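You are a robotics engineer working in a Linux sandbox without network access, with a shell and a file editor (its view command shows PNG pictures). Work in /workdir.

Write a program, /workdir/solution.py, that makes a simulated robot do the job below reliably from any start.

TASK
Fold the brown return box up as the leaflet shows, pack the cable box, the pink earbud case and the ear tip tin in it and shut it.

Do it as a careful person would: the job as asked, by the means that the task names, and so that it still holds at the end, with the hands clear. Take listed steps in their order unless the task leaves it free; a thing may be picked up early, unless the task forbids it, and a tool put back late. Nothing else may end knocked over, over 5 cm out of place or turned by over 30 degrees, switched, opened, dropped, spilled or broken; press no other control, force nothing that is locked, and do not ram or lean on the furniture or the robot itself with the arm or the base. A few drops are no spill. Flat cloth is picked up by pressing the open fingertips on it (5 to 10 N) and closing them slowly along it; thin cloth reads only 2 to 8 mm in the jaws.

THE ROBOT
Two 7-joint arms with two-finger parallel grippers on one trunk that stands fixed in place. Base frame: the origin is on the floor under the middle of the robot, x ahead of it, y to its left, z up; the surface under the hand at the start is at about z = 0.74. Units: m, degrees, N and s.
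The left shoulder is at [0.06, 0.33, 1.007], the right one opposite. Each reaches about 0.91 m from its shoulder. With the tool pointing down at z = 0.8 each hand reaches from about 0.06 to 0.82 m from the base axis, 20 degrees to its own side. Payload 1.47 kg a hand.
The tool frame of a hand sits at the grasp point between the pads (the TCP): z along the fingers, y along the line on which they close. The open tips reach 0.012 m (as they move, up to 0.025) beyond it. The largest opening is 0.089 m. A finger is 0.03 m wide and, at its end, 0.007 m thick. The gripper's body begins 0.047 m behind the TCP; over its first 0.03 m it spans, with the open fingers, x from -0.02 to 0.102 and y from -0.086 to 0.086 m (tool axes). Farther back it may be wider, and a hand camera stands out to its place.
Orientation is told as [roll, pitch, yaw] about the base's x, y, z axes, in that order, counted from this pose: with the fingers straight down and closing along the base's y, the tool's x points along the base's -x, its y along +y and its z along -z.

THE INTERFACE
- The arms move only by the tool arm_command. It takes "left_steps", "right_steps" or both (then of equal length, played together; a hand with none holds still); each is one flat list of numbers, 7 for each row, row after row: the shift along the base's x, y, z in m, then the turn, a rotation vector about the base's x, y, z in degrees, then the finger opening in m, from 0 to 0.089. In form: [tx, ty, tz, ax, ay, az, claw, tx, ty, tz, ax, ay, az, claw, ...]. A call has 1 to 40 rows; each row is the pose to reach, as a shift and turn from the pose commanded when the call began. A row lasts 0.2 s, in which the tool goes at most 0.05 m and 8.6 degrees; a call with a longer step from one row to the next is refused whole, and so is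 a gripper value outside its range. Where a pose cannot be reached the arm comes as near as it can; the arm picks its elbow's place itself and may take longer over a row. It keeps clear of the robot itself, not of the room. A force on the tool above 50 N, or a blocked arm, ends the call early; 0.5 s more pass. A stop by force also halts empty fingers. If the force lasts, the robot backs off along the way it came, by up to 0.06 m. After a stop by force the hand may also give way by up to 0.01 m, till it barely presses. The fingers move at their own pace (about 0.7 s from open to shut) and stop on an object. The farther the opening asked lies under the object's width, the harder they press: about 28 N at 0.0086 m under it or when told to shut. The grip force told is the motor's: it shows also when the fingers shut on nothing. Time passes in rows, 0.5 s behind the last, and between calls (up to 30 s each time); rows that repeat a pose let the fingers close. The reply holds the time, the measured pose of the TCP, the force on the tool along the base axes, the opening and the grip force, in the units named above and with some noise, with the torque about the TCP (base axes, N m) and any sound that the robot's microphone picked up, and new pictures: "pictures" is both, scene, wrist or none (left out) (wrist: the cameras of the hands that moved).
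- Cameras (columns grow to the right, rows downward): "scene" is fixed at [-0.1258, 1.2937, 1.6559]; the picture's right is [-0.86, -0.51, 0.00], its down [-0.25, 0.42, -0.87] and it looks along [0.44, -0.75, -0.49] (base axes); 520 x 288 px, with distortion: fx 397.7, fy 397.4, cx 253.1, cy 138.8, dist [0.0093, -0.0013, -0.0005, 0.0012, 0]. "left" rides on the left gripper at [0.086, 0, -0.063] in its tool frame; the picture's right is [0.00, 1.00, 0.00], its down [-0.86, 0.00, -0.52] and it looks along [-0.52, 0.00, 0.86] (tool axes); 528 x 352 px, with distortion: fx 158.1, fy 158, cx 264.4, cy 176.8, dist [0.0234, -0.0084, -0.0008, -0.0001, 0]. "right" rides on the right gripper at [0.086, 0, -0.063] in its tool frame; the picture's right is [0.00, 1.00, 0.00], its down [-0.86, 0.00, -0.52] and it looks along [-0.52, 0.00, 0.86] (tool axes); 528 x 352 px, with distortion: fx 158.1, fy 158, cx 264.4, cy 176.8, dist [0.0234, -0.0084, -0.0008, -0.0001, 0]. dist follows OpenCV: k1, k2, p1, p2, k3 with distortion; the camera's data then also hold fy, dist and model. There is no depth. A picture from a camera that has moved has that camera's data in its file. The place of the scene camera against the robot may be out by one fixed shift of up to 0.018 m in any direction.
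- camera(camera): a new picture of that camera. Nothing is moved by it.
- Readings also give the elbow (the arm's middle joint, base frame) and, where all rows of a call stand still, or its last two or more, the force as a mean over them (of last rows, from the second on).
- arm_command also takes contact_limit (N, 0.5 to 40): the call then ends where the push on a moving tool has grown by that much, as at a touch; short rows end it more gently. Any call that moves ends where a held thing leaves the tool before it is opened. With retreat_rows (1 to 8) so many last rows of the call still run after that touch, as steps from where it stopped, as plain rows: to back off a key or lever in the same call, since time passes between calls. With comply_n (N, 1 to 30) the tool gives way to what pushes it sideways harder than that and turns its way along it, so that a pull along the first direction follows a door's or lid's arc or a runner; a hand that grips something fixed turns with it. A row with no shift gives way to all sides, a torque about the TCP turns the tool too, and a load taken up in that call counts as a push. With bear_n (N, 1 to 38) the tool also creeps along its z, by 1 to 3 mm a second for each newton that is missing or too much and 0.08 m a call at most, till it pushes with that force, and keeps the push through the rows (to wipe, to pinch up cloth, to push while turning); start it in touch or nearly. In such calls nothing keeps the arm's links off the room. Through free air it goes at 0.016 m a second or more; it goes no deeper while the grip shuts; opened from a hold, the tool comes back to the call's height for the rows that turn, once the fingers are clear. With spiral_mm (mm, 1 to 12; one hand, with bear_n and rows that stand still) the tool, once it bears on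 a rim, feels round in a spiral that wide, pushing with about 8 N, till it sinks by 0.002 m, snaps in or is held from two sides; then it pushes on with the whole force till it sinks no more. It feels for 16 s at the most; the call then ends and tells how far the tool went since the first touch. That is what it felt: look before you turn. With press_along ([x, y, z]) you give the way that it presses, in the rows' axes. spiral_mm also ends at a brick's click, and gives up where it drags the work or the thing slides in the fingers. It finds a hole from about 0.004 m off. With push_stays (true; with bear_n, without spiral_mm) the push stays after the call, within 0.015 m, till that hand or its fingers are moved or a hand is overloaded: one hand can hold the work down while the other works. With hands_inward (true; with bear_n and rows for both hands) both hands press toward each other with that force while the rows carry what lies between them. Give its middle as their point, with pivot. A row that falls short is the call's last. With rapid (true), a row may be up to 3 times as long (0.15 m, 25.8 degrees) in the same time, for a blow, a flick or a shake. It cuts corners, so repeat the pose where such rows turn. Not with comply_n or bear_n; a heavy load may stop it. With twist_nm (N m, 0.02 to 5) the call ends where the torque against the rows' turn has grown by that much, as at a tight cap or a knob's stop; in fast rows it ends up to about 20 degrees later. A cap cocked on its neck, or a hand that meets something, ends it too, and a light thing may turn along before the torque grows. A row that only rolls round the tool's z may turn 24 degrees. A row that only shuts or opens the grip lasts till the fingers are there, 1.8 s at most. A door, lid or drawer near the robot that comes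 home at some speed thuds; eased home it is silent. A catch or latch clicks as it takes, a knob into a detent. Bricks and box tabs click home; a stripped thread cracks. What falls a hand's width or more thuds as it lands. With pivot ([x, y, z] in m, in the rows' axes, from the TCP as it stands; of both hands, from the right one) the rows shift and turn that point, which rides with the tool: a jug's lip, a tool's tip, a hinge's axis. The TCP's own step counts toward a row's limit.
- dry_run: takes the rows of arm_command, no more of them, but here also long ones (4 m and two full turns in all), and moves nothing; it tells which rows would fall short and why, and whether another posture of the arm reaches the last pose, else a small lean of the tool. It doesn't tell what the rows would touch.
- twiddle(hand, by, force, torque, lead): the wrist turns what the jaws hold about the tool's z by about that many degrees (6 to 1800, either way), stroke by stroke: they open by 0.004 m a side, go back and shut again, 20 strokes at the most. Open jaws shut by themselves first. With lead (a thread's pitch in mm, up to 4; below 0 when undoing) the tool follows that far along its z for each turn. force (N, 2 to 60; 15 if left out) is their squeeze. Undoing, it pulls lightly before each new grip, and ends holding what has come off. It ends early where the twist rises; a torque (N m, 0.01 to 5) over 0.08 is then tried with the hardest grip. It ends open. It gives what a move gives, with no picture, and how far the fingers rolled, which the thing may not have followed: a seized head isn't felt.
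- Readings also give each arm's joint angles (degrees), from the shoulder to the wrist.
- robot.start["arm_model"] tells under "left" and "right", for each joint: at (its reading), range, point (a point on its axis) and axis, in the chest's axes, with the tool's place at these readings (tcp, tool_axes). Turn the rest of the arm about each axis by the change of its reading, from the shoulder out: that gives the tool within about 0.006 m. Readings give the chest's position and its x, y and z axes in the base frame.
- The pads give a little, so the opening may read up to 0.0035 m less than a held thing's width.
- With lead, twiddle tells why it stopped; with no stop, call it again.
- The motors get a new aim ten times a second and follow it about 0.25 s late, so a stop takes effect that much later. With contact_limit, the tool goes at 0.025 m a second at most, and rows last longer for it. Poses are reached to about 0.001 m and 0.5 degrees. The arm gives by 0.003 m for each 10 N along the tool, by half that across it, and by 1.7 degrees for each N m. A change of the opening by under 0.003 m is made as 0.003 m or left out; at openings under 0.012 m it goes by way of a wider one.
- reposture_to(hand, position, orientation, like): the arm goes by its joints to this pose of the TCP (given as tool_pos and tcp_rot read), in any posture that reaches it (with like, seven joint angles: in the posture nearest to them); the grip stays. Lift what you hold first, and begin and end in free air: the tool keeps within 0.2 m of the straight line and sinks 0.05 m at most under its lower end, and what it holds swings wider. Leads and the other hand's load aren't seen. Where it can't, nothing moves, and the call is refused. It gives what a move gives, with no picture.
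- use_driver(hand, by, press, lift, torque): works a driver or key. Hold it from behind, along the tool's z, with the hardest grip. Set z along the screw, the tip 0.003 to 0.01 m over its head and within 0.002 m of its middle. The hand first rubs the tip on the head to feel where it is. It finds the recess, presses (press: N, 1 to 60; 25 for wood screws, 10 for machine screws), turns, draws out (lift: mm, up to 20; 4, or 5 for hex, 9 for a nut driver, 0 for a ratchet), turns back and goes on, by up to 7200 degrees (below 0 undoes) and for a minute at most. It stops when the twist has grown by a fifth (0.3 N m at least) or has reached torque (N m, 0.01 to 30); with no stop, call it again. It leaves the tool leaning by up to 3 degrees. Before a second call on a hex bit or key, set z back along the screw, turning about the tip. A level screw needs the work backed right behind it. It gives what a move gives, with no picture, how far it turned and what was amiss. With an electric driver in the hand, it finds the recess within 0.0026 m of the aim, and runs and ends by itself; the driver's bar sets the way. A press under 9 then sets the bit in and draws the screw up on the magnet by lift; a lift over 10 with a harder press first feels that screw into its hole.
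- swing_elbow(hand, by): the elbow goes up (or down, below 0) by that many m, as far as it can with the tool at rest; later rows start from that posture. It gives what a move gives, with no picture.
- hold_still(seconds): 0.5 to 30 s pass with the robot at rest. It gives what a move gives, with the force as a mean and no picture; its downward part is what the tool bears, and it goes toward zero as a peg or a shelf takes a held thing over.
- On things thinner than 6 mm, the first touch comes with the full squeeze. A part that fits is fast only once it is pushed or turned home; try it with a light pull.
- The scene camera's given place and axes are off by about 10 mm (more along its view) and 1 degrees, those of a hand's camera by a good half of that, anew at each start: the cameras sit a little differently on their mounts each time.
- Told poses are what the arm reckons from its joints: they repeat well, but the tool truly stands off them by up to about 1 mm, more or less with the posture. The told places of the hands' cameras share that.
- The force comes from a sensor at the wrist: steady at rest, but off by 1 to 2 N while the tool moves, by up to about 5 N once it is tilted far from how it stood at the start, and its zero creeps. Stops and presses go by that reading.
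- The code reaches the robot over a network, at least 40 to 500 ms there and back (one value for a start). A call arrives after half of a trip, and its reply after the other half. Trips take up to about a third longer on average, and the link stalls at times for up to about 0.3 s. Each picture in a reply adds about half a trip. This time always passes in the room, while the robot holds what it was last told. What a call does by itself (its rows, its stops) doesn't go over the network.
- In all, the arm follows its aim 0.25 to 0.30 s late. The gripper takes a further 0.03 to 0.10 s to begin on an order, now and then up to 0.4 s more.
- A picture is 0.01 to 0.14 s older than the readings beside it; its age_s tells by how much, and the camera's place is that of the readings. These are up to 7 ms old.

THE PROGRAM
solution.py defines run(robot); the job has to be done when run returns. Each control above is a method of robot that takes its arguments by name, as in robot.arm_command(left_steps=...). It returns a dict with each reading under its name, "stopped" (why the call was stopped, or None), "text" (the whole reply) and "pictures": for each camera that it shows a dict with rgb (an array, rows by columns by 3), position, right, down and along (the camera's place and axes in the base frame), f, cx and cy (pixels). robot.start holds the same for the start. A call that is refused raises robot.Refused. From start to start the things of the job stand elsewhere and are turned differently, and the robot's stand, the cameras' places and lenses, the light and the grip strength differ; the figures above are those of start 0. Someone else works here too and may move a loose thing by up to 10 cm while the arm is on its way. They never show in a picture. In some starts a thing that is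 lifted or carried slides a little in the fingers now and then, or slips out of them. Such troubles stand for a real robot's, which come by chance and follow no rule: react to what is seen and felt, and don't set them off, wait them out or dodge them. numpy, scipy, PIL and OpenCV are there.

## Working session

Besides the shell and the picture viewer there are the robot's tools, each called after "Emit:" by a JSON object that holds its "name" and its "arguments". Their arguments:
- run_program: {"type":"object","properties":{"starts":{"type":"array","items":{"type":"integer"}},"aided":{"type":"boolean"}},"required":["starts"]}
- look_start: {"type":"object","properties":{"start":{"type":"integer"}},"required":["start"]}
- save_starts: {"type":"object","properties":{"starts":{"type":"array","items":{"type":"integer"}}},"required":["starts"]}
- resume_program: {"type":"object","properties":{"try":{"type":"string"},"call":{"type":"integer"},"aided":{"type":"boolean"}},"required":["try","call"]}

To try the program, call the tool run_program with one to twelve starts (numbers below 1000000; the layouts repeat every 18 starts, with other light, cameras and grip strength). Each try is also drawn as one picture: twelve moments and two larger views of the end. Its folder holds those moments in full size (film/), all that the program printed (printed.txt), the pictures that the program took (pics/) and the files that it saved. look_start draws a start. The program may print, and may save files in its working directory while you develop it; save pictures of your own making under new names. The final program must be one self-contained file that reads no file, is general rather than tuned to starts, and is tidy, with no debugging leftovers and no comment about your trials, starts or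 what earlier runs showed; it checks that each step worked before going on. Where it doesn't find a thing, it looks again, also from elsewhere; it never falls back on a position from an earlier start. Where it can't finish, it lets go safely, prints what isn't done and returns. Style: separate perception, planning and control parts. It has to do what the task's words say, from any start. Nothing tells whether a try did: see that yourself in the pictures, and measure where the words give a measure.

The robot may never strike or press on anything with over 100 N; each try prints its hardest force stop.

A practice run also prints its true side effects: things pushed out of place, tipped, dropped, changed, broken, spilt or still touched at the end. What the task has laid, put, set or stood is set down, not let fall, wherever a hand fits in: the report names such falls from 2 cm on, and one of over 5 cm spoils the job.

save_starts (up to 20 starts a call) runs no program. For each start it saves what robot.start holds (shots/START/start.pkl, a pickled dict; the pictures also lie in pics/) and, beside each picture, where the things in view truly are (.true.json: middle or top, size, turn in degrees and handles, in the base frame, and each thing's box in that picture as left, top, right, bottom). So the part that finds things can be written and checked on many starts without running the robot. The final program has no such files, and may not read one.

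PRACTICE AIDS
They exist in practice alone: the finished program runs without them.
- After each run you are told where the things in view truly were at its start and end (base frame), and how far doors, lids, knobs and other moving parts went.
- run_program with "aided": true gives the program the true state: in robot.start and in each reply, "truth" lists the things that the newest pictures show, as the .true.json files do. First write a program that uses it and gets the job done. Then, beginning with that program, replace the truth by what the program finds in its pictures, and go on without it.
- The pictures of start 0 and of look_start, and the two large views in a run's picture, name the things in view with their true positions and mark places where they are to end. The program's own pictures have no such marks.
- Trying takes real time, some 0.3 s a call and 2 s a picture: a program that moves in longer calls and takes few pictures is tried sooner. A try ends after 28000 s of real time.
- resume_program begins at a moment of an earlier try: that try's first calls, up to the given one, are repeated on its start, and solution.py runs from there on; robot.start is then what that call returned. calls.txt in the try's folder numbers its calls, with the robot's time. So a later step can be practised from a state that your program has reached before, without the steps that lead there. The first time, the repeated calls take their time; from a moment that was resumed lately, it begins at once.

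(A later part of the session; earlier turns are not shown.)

Emit:
{"name": "run_program", "arguments": {"starts": [12], "aided": true}}

```text
start 12: the program ran to its end; ended at 36 s after 17 calls; force stops 0; side effects: none; picture: runs/018_start12/film.png
truly, at the start (base frame, m): brown return box middle [0.469, -0.068, 0.741], turned -62.0 degrees; cable box middle [0.553, -0.308, 0.749], turned -105.0 degrees; brown return box inside top [0.471, -0.067, 0.743], turned -62.0 degrees; pink earbud case middle [0.41, 0.196, 0.751], turned 74.0 degrees; ear tip tin middle [0.385, -0.311, 0.748], turned -47.0 degrees; brown return box left side middle [0.415, 0.035, 0.741], turned to 0.0 degrees (shut 90.0, open 0.0); brown return box left front ear middle [0.337, -0.006, 0.741], turned to -0.0 degrees (shut 90.0, open 0.0); brown return box left back ear middle [0.491, 0.076, 0.741], turned to 0.0 degrees (shut 90.0, open 0.0); brown return box right front ear middle [0.446, -0.212, 0.741], turned to -0.0 degrees (shut 90.0, open 0.0); brown return box inner wall middle [0.343, -0.135, 0.741], turned to -0.0 degrees (shut 90.0, open 0.0); brown return box wall top middle [0.367, -0.122, 0.741], turned to -0.0 degrees (shut 90.0, open 0.0); brown return box front wall middle [0.392, -0.108, 0.741], turned to -0.0 degrees (shut 90.0, open 0.0); brown return box right side middle [0.524, -0.171, 0.741], turned to 0.0 degrees (shut 90.0, open 0.0); brown return box back wall middle [0.546, -0.027, 0.741], turned to -0.0 degrees (shut 90.0, open 0.0); brown return box left lid wing middle [0.571, 0.105, 0.741], turned to 0.0 degrees (shut 90.0, open 0.0); brown return box lid middle [0.618, 0.011, 0.741], turned to -0.0 degrees (shut 90.0,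 open 0.0)
truly, at the end (base frame, m): brown return box middle [0.47, -0.066, 0.741], turned -62.0 degrees; cable box middle [0.553, -0.308, 0.749], turned -105.0 degrees; brown return box inside top [0.472, -0.065, 0.743], turned -62.0 degrees; pink earbud case middle [0.41, 0.196, 0.751], turned 74.0 degrees; ear tip tin middle [0.385, -0.311, 0.748], turned -47.0 degrees; brown return box left side middle [0.416, 0.037, 0.742], turned to 0.1 degrees (shut 90.0, open 0.0); brown return box left front ear middle [0.339, -0.004, 0.742], turned to -0.0 degrees (shut 90.0, open 0.0); brown return box left back ear middle [0.492, 0.077, 0.742], turned to 0.0 degrees (shut 90.0, open 0.0); brown return box left lid wing middle [0.573, 0.107, 0.742], turned to 0.0 degrees (shut 90.0, open 0.0); brown return box right side middle [0.524, -0.169, 0.742], turned to 0.0 degrees (shut 90.0, open 0.0); brown return box front wall middle [0.393, -0.106, 0.742], turned to 0.0 degrees (shut 90.0, open 0.0); brown return box back wall middle [0.547, -0.026, 0.741], turned to 0.0 degrees (shut 90.0, open 0.0); brown return box right back ear middle [0.601, -0.129, 0.742], turned to 0.1 degrees (shut 90.0, open 0.0); brown return box right front ear middle [0.447, -0.21, 0.742], turned to -0.0 degrees (shut 90.0, open 0.0); brown return box wall top middle [0.368, -0.12, 0.742], turned to 0.0 degrees (shut 90.0, open 0.0); brown return box inner wall middle [0.344, -0.133, 0.742], turned to -0.0 degrees (shut 90.0, open 0.0)
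truly, parts that move: brown return box left side turns from 90 (shut) to 0 (open) degrees: 0 at the start, 0 to 0.1 on the way, 0.1 at the end; brown return box left front ear turns from 90 (shut) to 0 (open) degrees: -0 at the start, -0 to -0 on the way, -0 at the end; brown return box left back ear turns from 90 (shut) to 0 (open) degrees: 0 at the start, 0 to 0.1 on the way, 0 at the end; brown return box right front ear turns from 90 (shut) to 0 (open) degrees: -0 at the start, -0 to -0 on the way, -0 at the end; brown return box inner wall turns from 90 (shut) to 0 (open) degrees: -0 at the start, -0 to -0 on the way, -0 at the end; brown return box wall top turns from 90 (shut) to 0 (open) degrees: -0 at the start, -0 to -0 on the way, 0 at the end; brown return box front wall turns from 90 (shut) to 0 (open) degrees: -0 at the start, -0 to -0 on the way, 0 at the end; brown return box right side turns from 90 (shut) to 0 (open) degrees: 0 at the start, 0 to 0 on the way, 0 at the end
#2 repost left [23.8, -14.2, 11.2, 132.3, 3.0, 61.7, 61.0]
#5 repost right [13.9, 7.3, -3.4, 109.0, 0.6, 63.6, -17.6]
#8 bear: L err[-0.2, -0.5, -2.2] F[-1.7, 1.8, 5.4] w89.1 
#9 5 [-20, 0, 0] 0: L err[3.0, -0.0, 0.3] F[2.9, -0.1, 4.5] w88.7  | box [-1, 1, 1] yaw 0 tilt 0
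[32.77739077 -0.54097514 15.1       ]
#10 bear: L err[-0.2, 0.1, 0.0] F[2.8, -0.1, 4.5] w88.7 
#11 5 [0, 20, 0] -10: L err[-2.9, -1.7, -0.5] F[-0.1, -2.5, 4.6] w89.8  | box [-1, 1, 1] yaw 0 tilt 0
[29.65340643 17.87751345 14.6       ]
#12 bear: L err[-0.0, -0.2, -0.2] F[-1.0, 0.4, 10.8] w89.8 
#13 12 [20, 0, 0] -10: L err[-4.3, -1.7, -0.9] F[-5.9, -0.2, 11.9] w90.4  | box [1, 1, 1] yaw 0 tilt 0
[45.39769998 15.96774363 13.5       ]
#14 bear: L err[3.2, 2.9, 1.1] F[-0.8, -1.6, 3.2] w89.8 
#15 !! ['stopped in row 4 (left hand): the held thing left the tool; the commanded pose is now the measured one']
#15 3 [0, -20, 0] -8: L err[0.8, 15.5, 0.6] F[0.3, -0.3, 0.5] w88.7  | box [2, 1, 1] yaw 0 tilt 0
[49.42967197 14.39192581 15.2       ]
```

```bash
cd /workdir; ls; ls runs dev
```

```text
dev
pics
runs
shots
solution.py
start0
v
dev:
__pycache__
geo0.py
kin.py
lay.py
lib.py
outline_fit.py
poses.json
reach.py
sim.py
st_ears.pkl
st_front.pkl
st_fup.pkl
st_sides.pkl
steps.py
t1.py
t2.py
vis.py

runs:
002_start8
003_start8
004_start6
005_start6
006_start6
007_start6
008_start6
009_start6
010_start6
011_start6
012_start6
013_start6
014_start12
015_start12
016_start12
017_start12
018_start12
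```

```bash
cd /workdir; cat dev/lib.py; cat dev/steps.py; cat solution.py
```

```text
import numpy as np, cv2, json
from scipy.spatial.transform import Rotation as Rot
R0=np.diag([-1.,1,-1])
HANDS=('left','right')
ZT=0.74
def rpy2R(r): return Rot.from_euler('xyz',r,degrees=True).as_matrix()@R0
def R2rpy(R): return Rot.from_matrix(R@R0).as_euler('xyz',degrees=True)
def rot(ax,deg):
    ax={'u':[1,0,0],'v':[0,1,0],'z':[0,0,1]}[ax] if isinstance(ax,str) else ax
    ax=np.array(ax,float); return Rot.from_rotvec(ax/np.linalg.norm(ax)*deg,degrees=True).as_matrix()
def ext(w):
    "mm"
    s=(w/2+26.0-35)/55
    return 12+55*np.sqrt(1-s*s)-42.04
SHORT={'left side':'LS','right side':'RS','left front ear':'LF','right front ear':'RF','left back ear':'LB','right back ear':'RB','front wall':'FW','wall top':'WT','inner wall':'IW','back wall':'BW','lid':'LID','left lid wing':'LW','right lid wing':'RW','lid flap':'FL'}
class P:
    "pose in box frame: mm"
    def __init__(s,p,R,w): s.p=np.array(p,float); s.R=np.array(R); s.w=float(w)
    def __add__(s,d): return P(s.p+np.array(d),s.R,s.w)
    def open(s,w): return P(s.p,s.R,w)
    def turn(s,R,about): a=np.array(about,float); return P(a+R@(s.p-a),R@s.R,s.w)
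def tip(p,R,w=0,x=0,y=0,z=0):
    "pose with the tool point (x,y,tip+z) at p"
    return P(np.array(p,float)-R@np.array([x,y,ext(w)+z]),R,w)
def ori(yaw=0,tu=0,tv=0):
    "yaw first, then lean: top of the tool leans toward +u by tu, toward +v by tv"
    return rot('v',tu)@rot('u',-tv)@rot('z',yaw)@R0
class Rig:
    def __init__(s,robot):
        s.robot=robot; s.last=robot.start; s.n=0
        s.cmd={}; 
        for h in HANDS: s.sync(h); 
        s.w={h:s.last[h+'_opening']*1000 for h in HANDS}
        s.o=np.array([0,0,ZT]); s.B=np.eye(3); s.truth={}
        s.note(robot.start)
    def sync(s,h): s.cmd[h]=(np.array(s.last[h+'_tool_pos']),rpy2R(s.last[h+'_tcp_rot']))
    def frame(s,x,y,a): s.o=np.array([x,y,ZT]); s.B=rot('z',np.degrees(a))
    def note(s,r):
        s.last=r
        if r.get('truth') and r.get('pictures'):
            T=r['truth']; T=T['things'] if isinstance(T,dict) else T
            s.truth={t['name']:t for t in T}
    def true_frame(s):
        b=s.truth['brown return box']; a=np.radians(b['yaw']+90)
        ref={'back wall':(61.6,0),'front wall':(-61.6,0),'left side':(0,91.5),'right side':(0,-91.5)}
        A=[(0,0)];Bp=[b['centre'][:2]]
        for n,p in ref.items():
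            t=s.truth.get('brown return box '+n)
            if t: A.append(p);Bp.append(t['pivot'][:2])
        A=np.array(A)/1000;Bp=np.array(Bp); c=Bp.mean(0)-rot('z',np.degrees(a))[:2,:2]@A.mean(0)
        if len(A)>=4:
            H=(A-A.mean(0)).T@(Bp-Bp.mean(0)); a=np.arctan2(H[0,1]-H[1,0],H[0,0]+H[1,1])
            c=Bp.mean(0)-rot('z',np.degrees(a))[:2,:2]@A.mean(0)
        return c[0],c[1],a
    def toB(s,p): return s.B.T@(np.array(p)-s.o)*1000
    def at(s,h): p,R=s.cmd[h]; return P(s.toB(p),s.B.T@R,s.w[h])
    def meas(s,h): return P(s.toB(s.last[h+'_tool_pos']),s.B.T@rpy2R(s.last[h+'_tcp_rot']),s.last[h+'_opening']*1000)
    def force(s,h): return s.B.T@np.array(s.last[h+'_force'])
    def angles(s):
        out=' '.join(f"{v}={s.truth['brown return box '+k]['now']:.0f}" for k,v in SHORT.items() if 'brown return box '+k in s.truth and abs(s.truth['brown return box '+k]['now'])>0.6)
        b=s.truth.get('brown return box')
        if b: out+=f" | box {np.round(s.toB(b['centre'])).astype(int).tolist()} yaw {(b['yaw']+90-np.degrees(np.arctan2(s.B[1,0],s.B[0,0]))+180)%360-180:.0f} tilt {b['tilt']}"
        return out
    def look(s,tag='',cam='scene'):
        r=s.robot.camera(camera=cam); s.n+=1
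        if r.get('truth'):
            T=r['truth']; T=T['things'] if isinstance(T,dict) else T
            s.truth={t['name']:t for t in T}
        if tag is not None: print(f'#{s.n} {tag}: {s.angles()}')
        return r
    def wait(s,t): s.n+=1; s.last=s.robot.hold_still(seconds=t)
    def go(s,left=None,right=None,step=30,deg=7,hold=0,tag=None,**kw):
        paths={h:([p] if isinstance(p,P) else list(p)) for h,p in (('left',left),('right',right)) if p is not None}
        m=max(len(p) for p in paths.values())
        for h in paths: paths[h]=[s.at(h)]+paths[h]+[paths[h][-1]]*(m-len(paths[h]))
        rows={h:[] for h in paths}
        for k in range(m):
            n=1
            for h,p in paths.items():
                a,b=p[k],p[k+1]
                n=max(n,np.linalg.norm(b.p-a.p)/step,np.degrees(Rot.from_matrix(b.R@a.R.T).magnitude())/deg)
            n=int(np.ceil(n-1e-6))
            for h,p in paths.items():
                a,b=p[k],p[k+1]; rv=Rot.from_matrix(b.R@a.R.T).as_rotvec()
                for i in range(1,n+1):
                    rows[h].append(P(a.p+(b.p-a.p)*i/n,Rot.from_rotvec(rv*i/n).as_matrix()@a.R,a.w+(b.w-a.w)*i/n))
        for h in rows: rows[h]+=[rows[h][-1]]*hold
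        N=len(next(iter(rows.values()))); i0=0; pics=kw.pop('pictures',None)
        while i0<N:
            i1=min(N,i0+40); args={}
            for h in rows:
                p0,Ra=s.cmd[h]
                for i in range(i0,i1):
                    if np.degrees(Rot.from_matrix(s.B@rows[h][i].R@Ra.T).magnitude())>170: i1=i;break
            for h in rows:
                p0,Ra=s.cmd[h]; fl=[]
                for q in rows[h][i0:i1]:
                    fl+=list(s.o+s.B@q.p/1000-p0)+list(Rot.from_matrix(s.B@q.R@Ra.T).as_rotvec(degrees=True))+[min(max(q.w,0),89)/1000]
                args[h+'_steps']=[float(x) for x in fl]
            if pics and i1==N: args['pictures']=pics
            r=s.robot.arm_command(**args,**kw); s.n+=1; s.note(r)
            extra=[l for l in r['text'].split('\n') if l and not l.split(':')[0].replace(' ','_') in KNOWN and 'joints allow' not in l and 'mean force' not in l and 'still pressing' not in l and not l.startswith('truth')]
            bad=r['stopped'] or 'out of reach' in r['text']
            for h in rows:
                q=rows[h][i1-1]; s.cmd[h]=(s.o+s.B@q.p/1000,s.B@q.R); s.w[h]=q.w
                if bad or 'bear_n' in kw or 'comply_n' in kw: s.sync(h)
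            if 'contact_limit' in kw: extra=[e for e in extra if 'as much as was asked' not in e]
            if extra or (r['stopped'] and 'contact_limit' not in kw): print(f'#{s.n} !!',[e[:170] for e in extra] or r['stopped'])
            if bad: break
            i0=i1
        if tag is not None:
            print(f'#{s.n} {tag}:',' '.join(f"{h[0].upper()} err{np.round(s.meas(h).p-rows[h][-1].p,1).tolist()} F{np.round(s.force(h),1).tolist()} w{s.meas(h).w:.1f}" for h in rows), s.angles() if pics else '')
        return not bad
    def repost(s,h,q,like=None):
        kw={'like':[float(x) for x in like]} if like is not None else {}
        r=s.robot.reposture_to(hand=h,position=[float(x) for x in s.o+s.B@q.p/1000],orientation=[float(x) for x in R2rpy(s.B@q.R)],**kw); s.n+=1
        s.last=r; s.wait(0.5); s.sync(h)
        print(f'#{s.n} repost',h,r[h+'_joint angles'])
KNOWN={'time_s','chest_position','chest_axes'}|{h+'_'+k for h in HANDS for k in ('tool_pos','tcp_rot','force','torque','opening','grasp_force','joint_angles','elbow')}
import kin
def best_q(arm,hand,p,R):
    mid=arm.lim.mean(1); half=(arm.lim[:,1]-arm.lim[:,0])/2; out=[]
    def pull(q,P,A): return -((q-mid)/half)**7*3-0.25*np.array([q[0]-.3,0,q[2],0,q[4]*.3,0,0])
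    for j7 in (-100,0,100):
        j,e=arm.ik(p,R,np.radians([15,5,0,110,0,65,j7]),pull,it=80)
        if e<1e-3: out.append(j)
    return min(out,key=lambda j:abs(j[6]))
ARMS=kin.arms()
def auto(s,h,q):
    j=best_q(ARMS[h],h,s.o+s.B@q.p/1000,s.B@q.R)
    s.repost(h,q,np.degrees(j))
    s.go(**{h:q},hold=1)
Rig.auto=auto
def shot(s,name,cam):
    import pickle
    r=s.look(None,cam); pickle.dump((r['pictures'][cam],{k:v for k,v in s.last.items() if k not in('pictures','text')},s.truth),open(name+'.pkl','wb'))
Rig.shot=shot
from lib import *
PINCH=11
OTHER={'left':'right','right':'left'}; HAND={1:'left',-1:'right'}
def fing(p,n,lean,w,side,yaw,roll=0):
    "pad tip of the finger on side*n at p; tool top leans toward n"
    n=np.array([n[0],n[1],0.]); t=np.cross([0,0,1],n)
    R=rot(t,lean)@rot(n,roll)@rot('z',yaw)@R0
    return tip(p,R,w,y=side*np.sign(R[:,1]@(rot(t,lean)@n))*w/2)
def snap(g,tag):
    if hasattr(g,'views'): g.robot.snap(tag,[(az,el,g.o+g.B@np.array(c)/1000) for az,el,c in g.views])
def hold(g,h,q,force=22):
    g.go(**{h:[q+[0,0,70],q+[0,0,4]]},hold=1)
    g.go(**{h:[g.at(h)]*8},bear_n=force,push_stays=True,press_along=[0,0,-1],tag='hold')
def catch(g,h,hinge,n,L,yaw,end=40,lean=36,w=36):
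    n3=np.array([n[0],n[1],0.]); H=np.array([hinge[0],hinge[1],0.])
    pad=lambda r,a,l,z=0,w=89: fing(H+n3*r*np.cos(np.radians(a))+[0,0,z+r*np.sin(np.radians(a))],n,l,w,1,yaw)
    g.go(**{h:[pad(L+6,0,2.5,70),pad(L+6,0,2.5,3)]},hold=1)
    g.go(**{h:pad(L+6,0,2.5,-2.5)},step=0.6,contact_limit=1.5)
    z0=(g.meas(h).p-pad(L+6,0,2.5).p)[2]-0.5
    g.go(**{h:[pad(L+2,0,2.5,z0),pad(L-5.5,0,2.5,z0)]},step=1.5,hold=2,tag=f'in z0={z0:.1f}')
    A=np.linspace(0,end,9)[1:]
    path=[pad(L-5.5,a,2.5+(lean-2.5)*max(0,(a/end-0.15)/0.85),z0) for a in A]
    g.go(**{h:path},step=3,hold=1,tag=f'arc',pictures='wrist'); snap(g,'arc')
    g.go(**{h:[pad(L-5.5,end*.75,lean,z0),pad(L+4,end*.5,lean+4,z0),pad(L+12,0,38,7),pad(L+12,0,38,7,w)]},step=6,hold=2,tag=f'off',pictures='wrist'); snap(g,'off')
    return pad
def side(g,sg,top=135):
    h=HAND[sg]; pad0=catch(g,h,(0,sg*91.5),(0,sg),50.3,180,42,18); pad=lambda r,a,l,z=0:pad0(r,a,l,z,36)
    g.go(**{h:[pad(42,0,38,6.5),pad(40,20,38),pad(38,35,38),pad(36,55,38)]},step=4,hold=1,tag='under',pictures='wrist'); snap(g,'under')
    over=lambda a,r=36:pad0(r,a,np.interp(a,[60,170],[38,16]),np.interp(a,[60,130,170],[1.5,1.5,4]),np.interp(a,[120,150],[36,22]))
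    g.go(**{h:[over(a) for a in np.linspace(60,130,7)[1:]]},step=8,hold=1,tag='130',pictures='wrist')
    for a in (140,150,160,top): g.go(**{h:over(a,38)},step=3,hold=2,tag=f'{a}',pictures='wrist')
    snap(g,'over')
    g.go(**{h:[over(a,38) for a in (150,130)]+[pad(40,105,25),pad(45,70,25),pad(55,50,25),pad(55,50,25,50)]},step=12,hold=1,tag='rel',pictures='wrist')
def ear(g,sg,e):
    h=HAND[sg]; I=lambda x,v,z,l,w: fing([e*(58.3+x),sg*v,z],(0,sg),l,w,-1,180)
    g.go(**{h:[I(45,160,75,25,0),I(45,153,10,25,0)]})
    arc=[I(46*np.cos(a)+16,102-46*np.sin(a),10+6*max(a,0)/1.57,25,0) for a in np.radians([-45,-20,0,20,40,60,80])]
    g.go(**{h:arc},step=10,hold=1,tag='ear80',pictures='wrist'); snap(g,'ear')
    g.go(**{h:[I(22,55,20,18,30),I(20,52,24,8,70),I(5,52,24,8,70),I(-14,54,24,8,65),I(-28,64,24,8,48)]},step=10,hold=1,tag='ear130',pictures='wrist'); snap(g,'ear')
    g.go(**{h:[I(-32,77,24,6,28),I(-32,86,24,4,PINCH)]},step=8,hold=3,tag='pinch',pictures='wrist'); snap(g,'pinch')
    g.go(**{h:[I(-32,72,26,6,36),I(-28,58,28,8,56),I(-14,54,45,8,60),I(-14,54,80,8,60)]},step=12,hold=1,tag='rel',pictures='wrist')
def up(g,h,q=None):
    g.go(**{h:g.at(h)+[0,0,90]},hold=1); g.sync(h)
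    if q is not None: g.go(**{h:q})
park=lambda sg,w=89:tip([0,sg*190,110],ori(180),w)
def sides(g,top=168):
    g.go(left=park(1)+[0,0,40],right=park(-1)+[0,0,40])
    hold(g,'right',tip([0,-20,0],ori(180,0,-22),y=+6)); side(g,1,top); g.go(left=park(1)); up(g,'right',park(-1))
    hold(g,'left',tip([0,25,0],ori(180,0,20),y=-6)); side(g,-1,top)
def ears(g):
    ear(g,-1,-1); ear(g,-1,1); g.go(right=park(-1)); up(g,'left',park(1))
    hold(g,'right',tip([0,-25,0],ori(180,0,-20),y=+6)); ear(g,1,-1); ear(g,1,1); g.go(left=park(1)); up(g,'right',park(-1))

def front_up(g):
    g.go(left=tip([40,120,130],ori(90,20,0),0),right=tip([-120,-120,130],ori(-90),89))
    hold(g,'left',tip([22,0,0],ori(90,20,0),y=6),28)
    pad0=catch(g,'right',(-61.5,0),(-1,0),103.3,-90,38,14,w=0)
    pad=lambda r,a,l,z=0:pad0(r,a,l,z,0)
    g.go(right=[pad(96,0,40,10)]+[pad(92-a*.05,a,40-a*.2) for a in (12,25,40,55,70,84)],step=8,hold=1,tag='up',pictures='wrist'); snap(g,'up')
def I(psi,r,lean,w=None,v=0):
    a=np.radians(psi); u,z=-55.5+r*np.sin(a),52+r*np.cos(a)
    if w is None: w=(u+63.5)/np.cos(np.radians(lean))
    return fing([u,v,z],(-1,0),lean,w,-1,-90)
def front_over(g):
    g.go(right=[I(0,40,22,10),I(25,40,20,40)],step=6,hold=1,tag='25',pictures='wrist'); snap(g,'25')
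    g.go(right=[I(50,40,20,55),I(75,39,20,55)],step=6,hold=1,tag='75',pictures='wrist'); snap(g,'75')
    g.go(left=g.at('left')+[25,0,90],hold=1); g.sync('left')
    for psi,r,l in ((100,37,18),(125,36,12),(150,36,6),(170,36,2)):
        g.go(right=I(psi,r,l),step=4,hold=1,tag=f'{psi}',pictures='wrist'); snap(g,f'{psi}')
    g.go(right=tip([-58,0,16],ori(-90),4),hold=3,tag='pinch',pictures='wrist'); snap(g,'pinch')
    g.go(right=tip([-58,0,16],ori(-90),25),hold=3,tag='open',pictures='wrist'); snap(g,'open')

def upright(g):
    q=lambda sg,v,z:tip([0,sg*v,z],ori(180,0,sg*10),50,y=-sg*25)
    g.go(left=[q(1,128,90),q(1,128,36)],right=[q(-1,128,90),q(-1,128,36)])
    g.go(left=q(1,91,36),right=q(-1,91,36),step=6,hold=2,tag='upright',pictures='wrist')
    g.go(left=[q(1,115,36),q(1,115,90)],right=[q(-1,115,36),q(-1,115,90)],step=12,tag='rel',pictures='wrist')
import sys; sys.path.insert(0,'/workdir/dev')
from steps import *
def run(robot):
    g=Rig(robot); g.frame(*g.true_frame())
    g.auto('left',park(1)+[0,0,100]); g.auto('right',park(-1)+[0,0,100])
    for F,d,a in ((5,[-20,0,0],0),(5,[0,20,0],-10),(12,[20,0,0],-10),(3,[0,-20,0],-8)):
        q=tip([50,0,0],ori(180),89) if F==5 and a==0 else g.at('left')
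        if F==5 and a==0: g.go(left=[q+[0,0,60],q+[0,0,5]],hold=1)
        g.go(left=[g.at('left')]*6,bear_n=F,tag='bear'); q=g.at('left')
        g.go(left=(q+d).turn(rot('z',a),q.p+d),step=3,deg=2,hold=2,bear_n=F,tag=f'{F} {d} {a}',pictures='wrist'); print(g.meas('left').p)
    up(g,'left',park(1))
```

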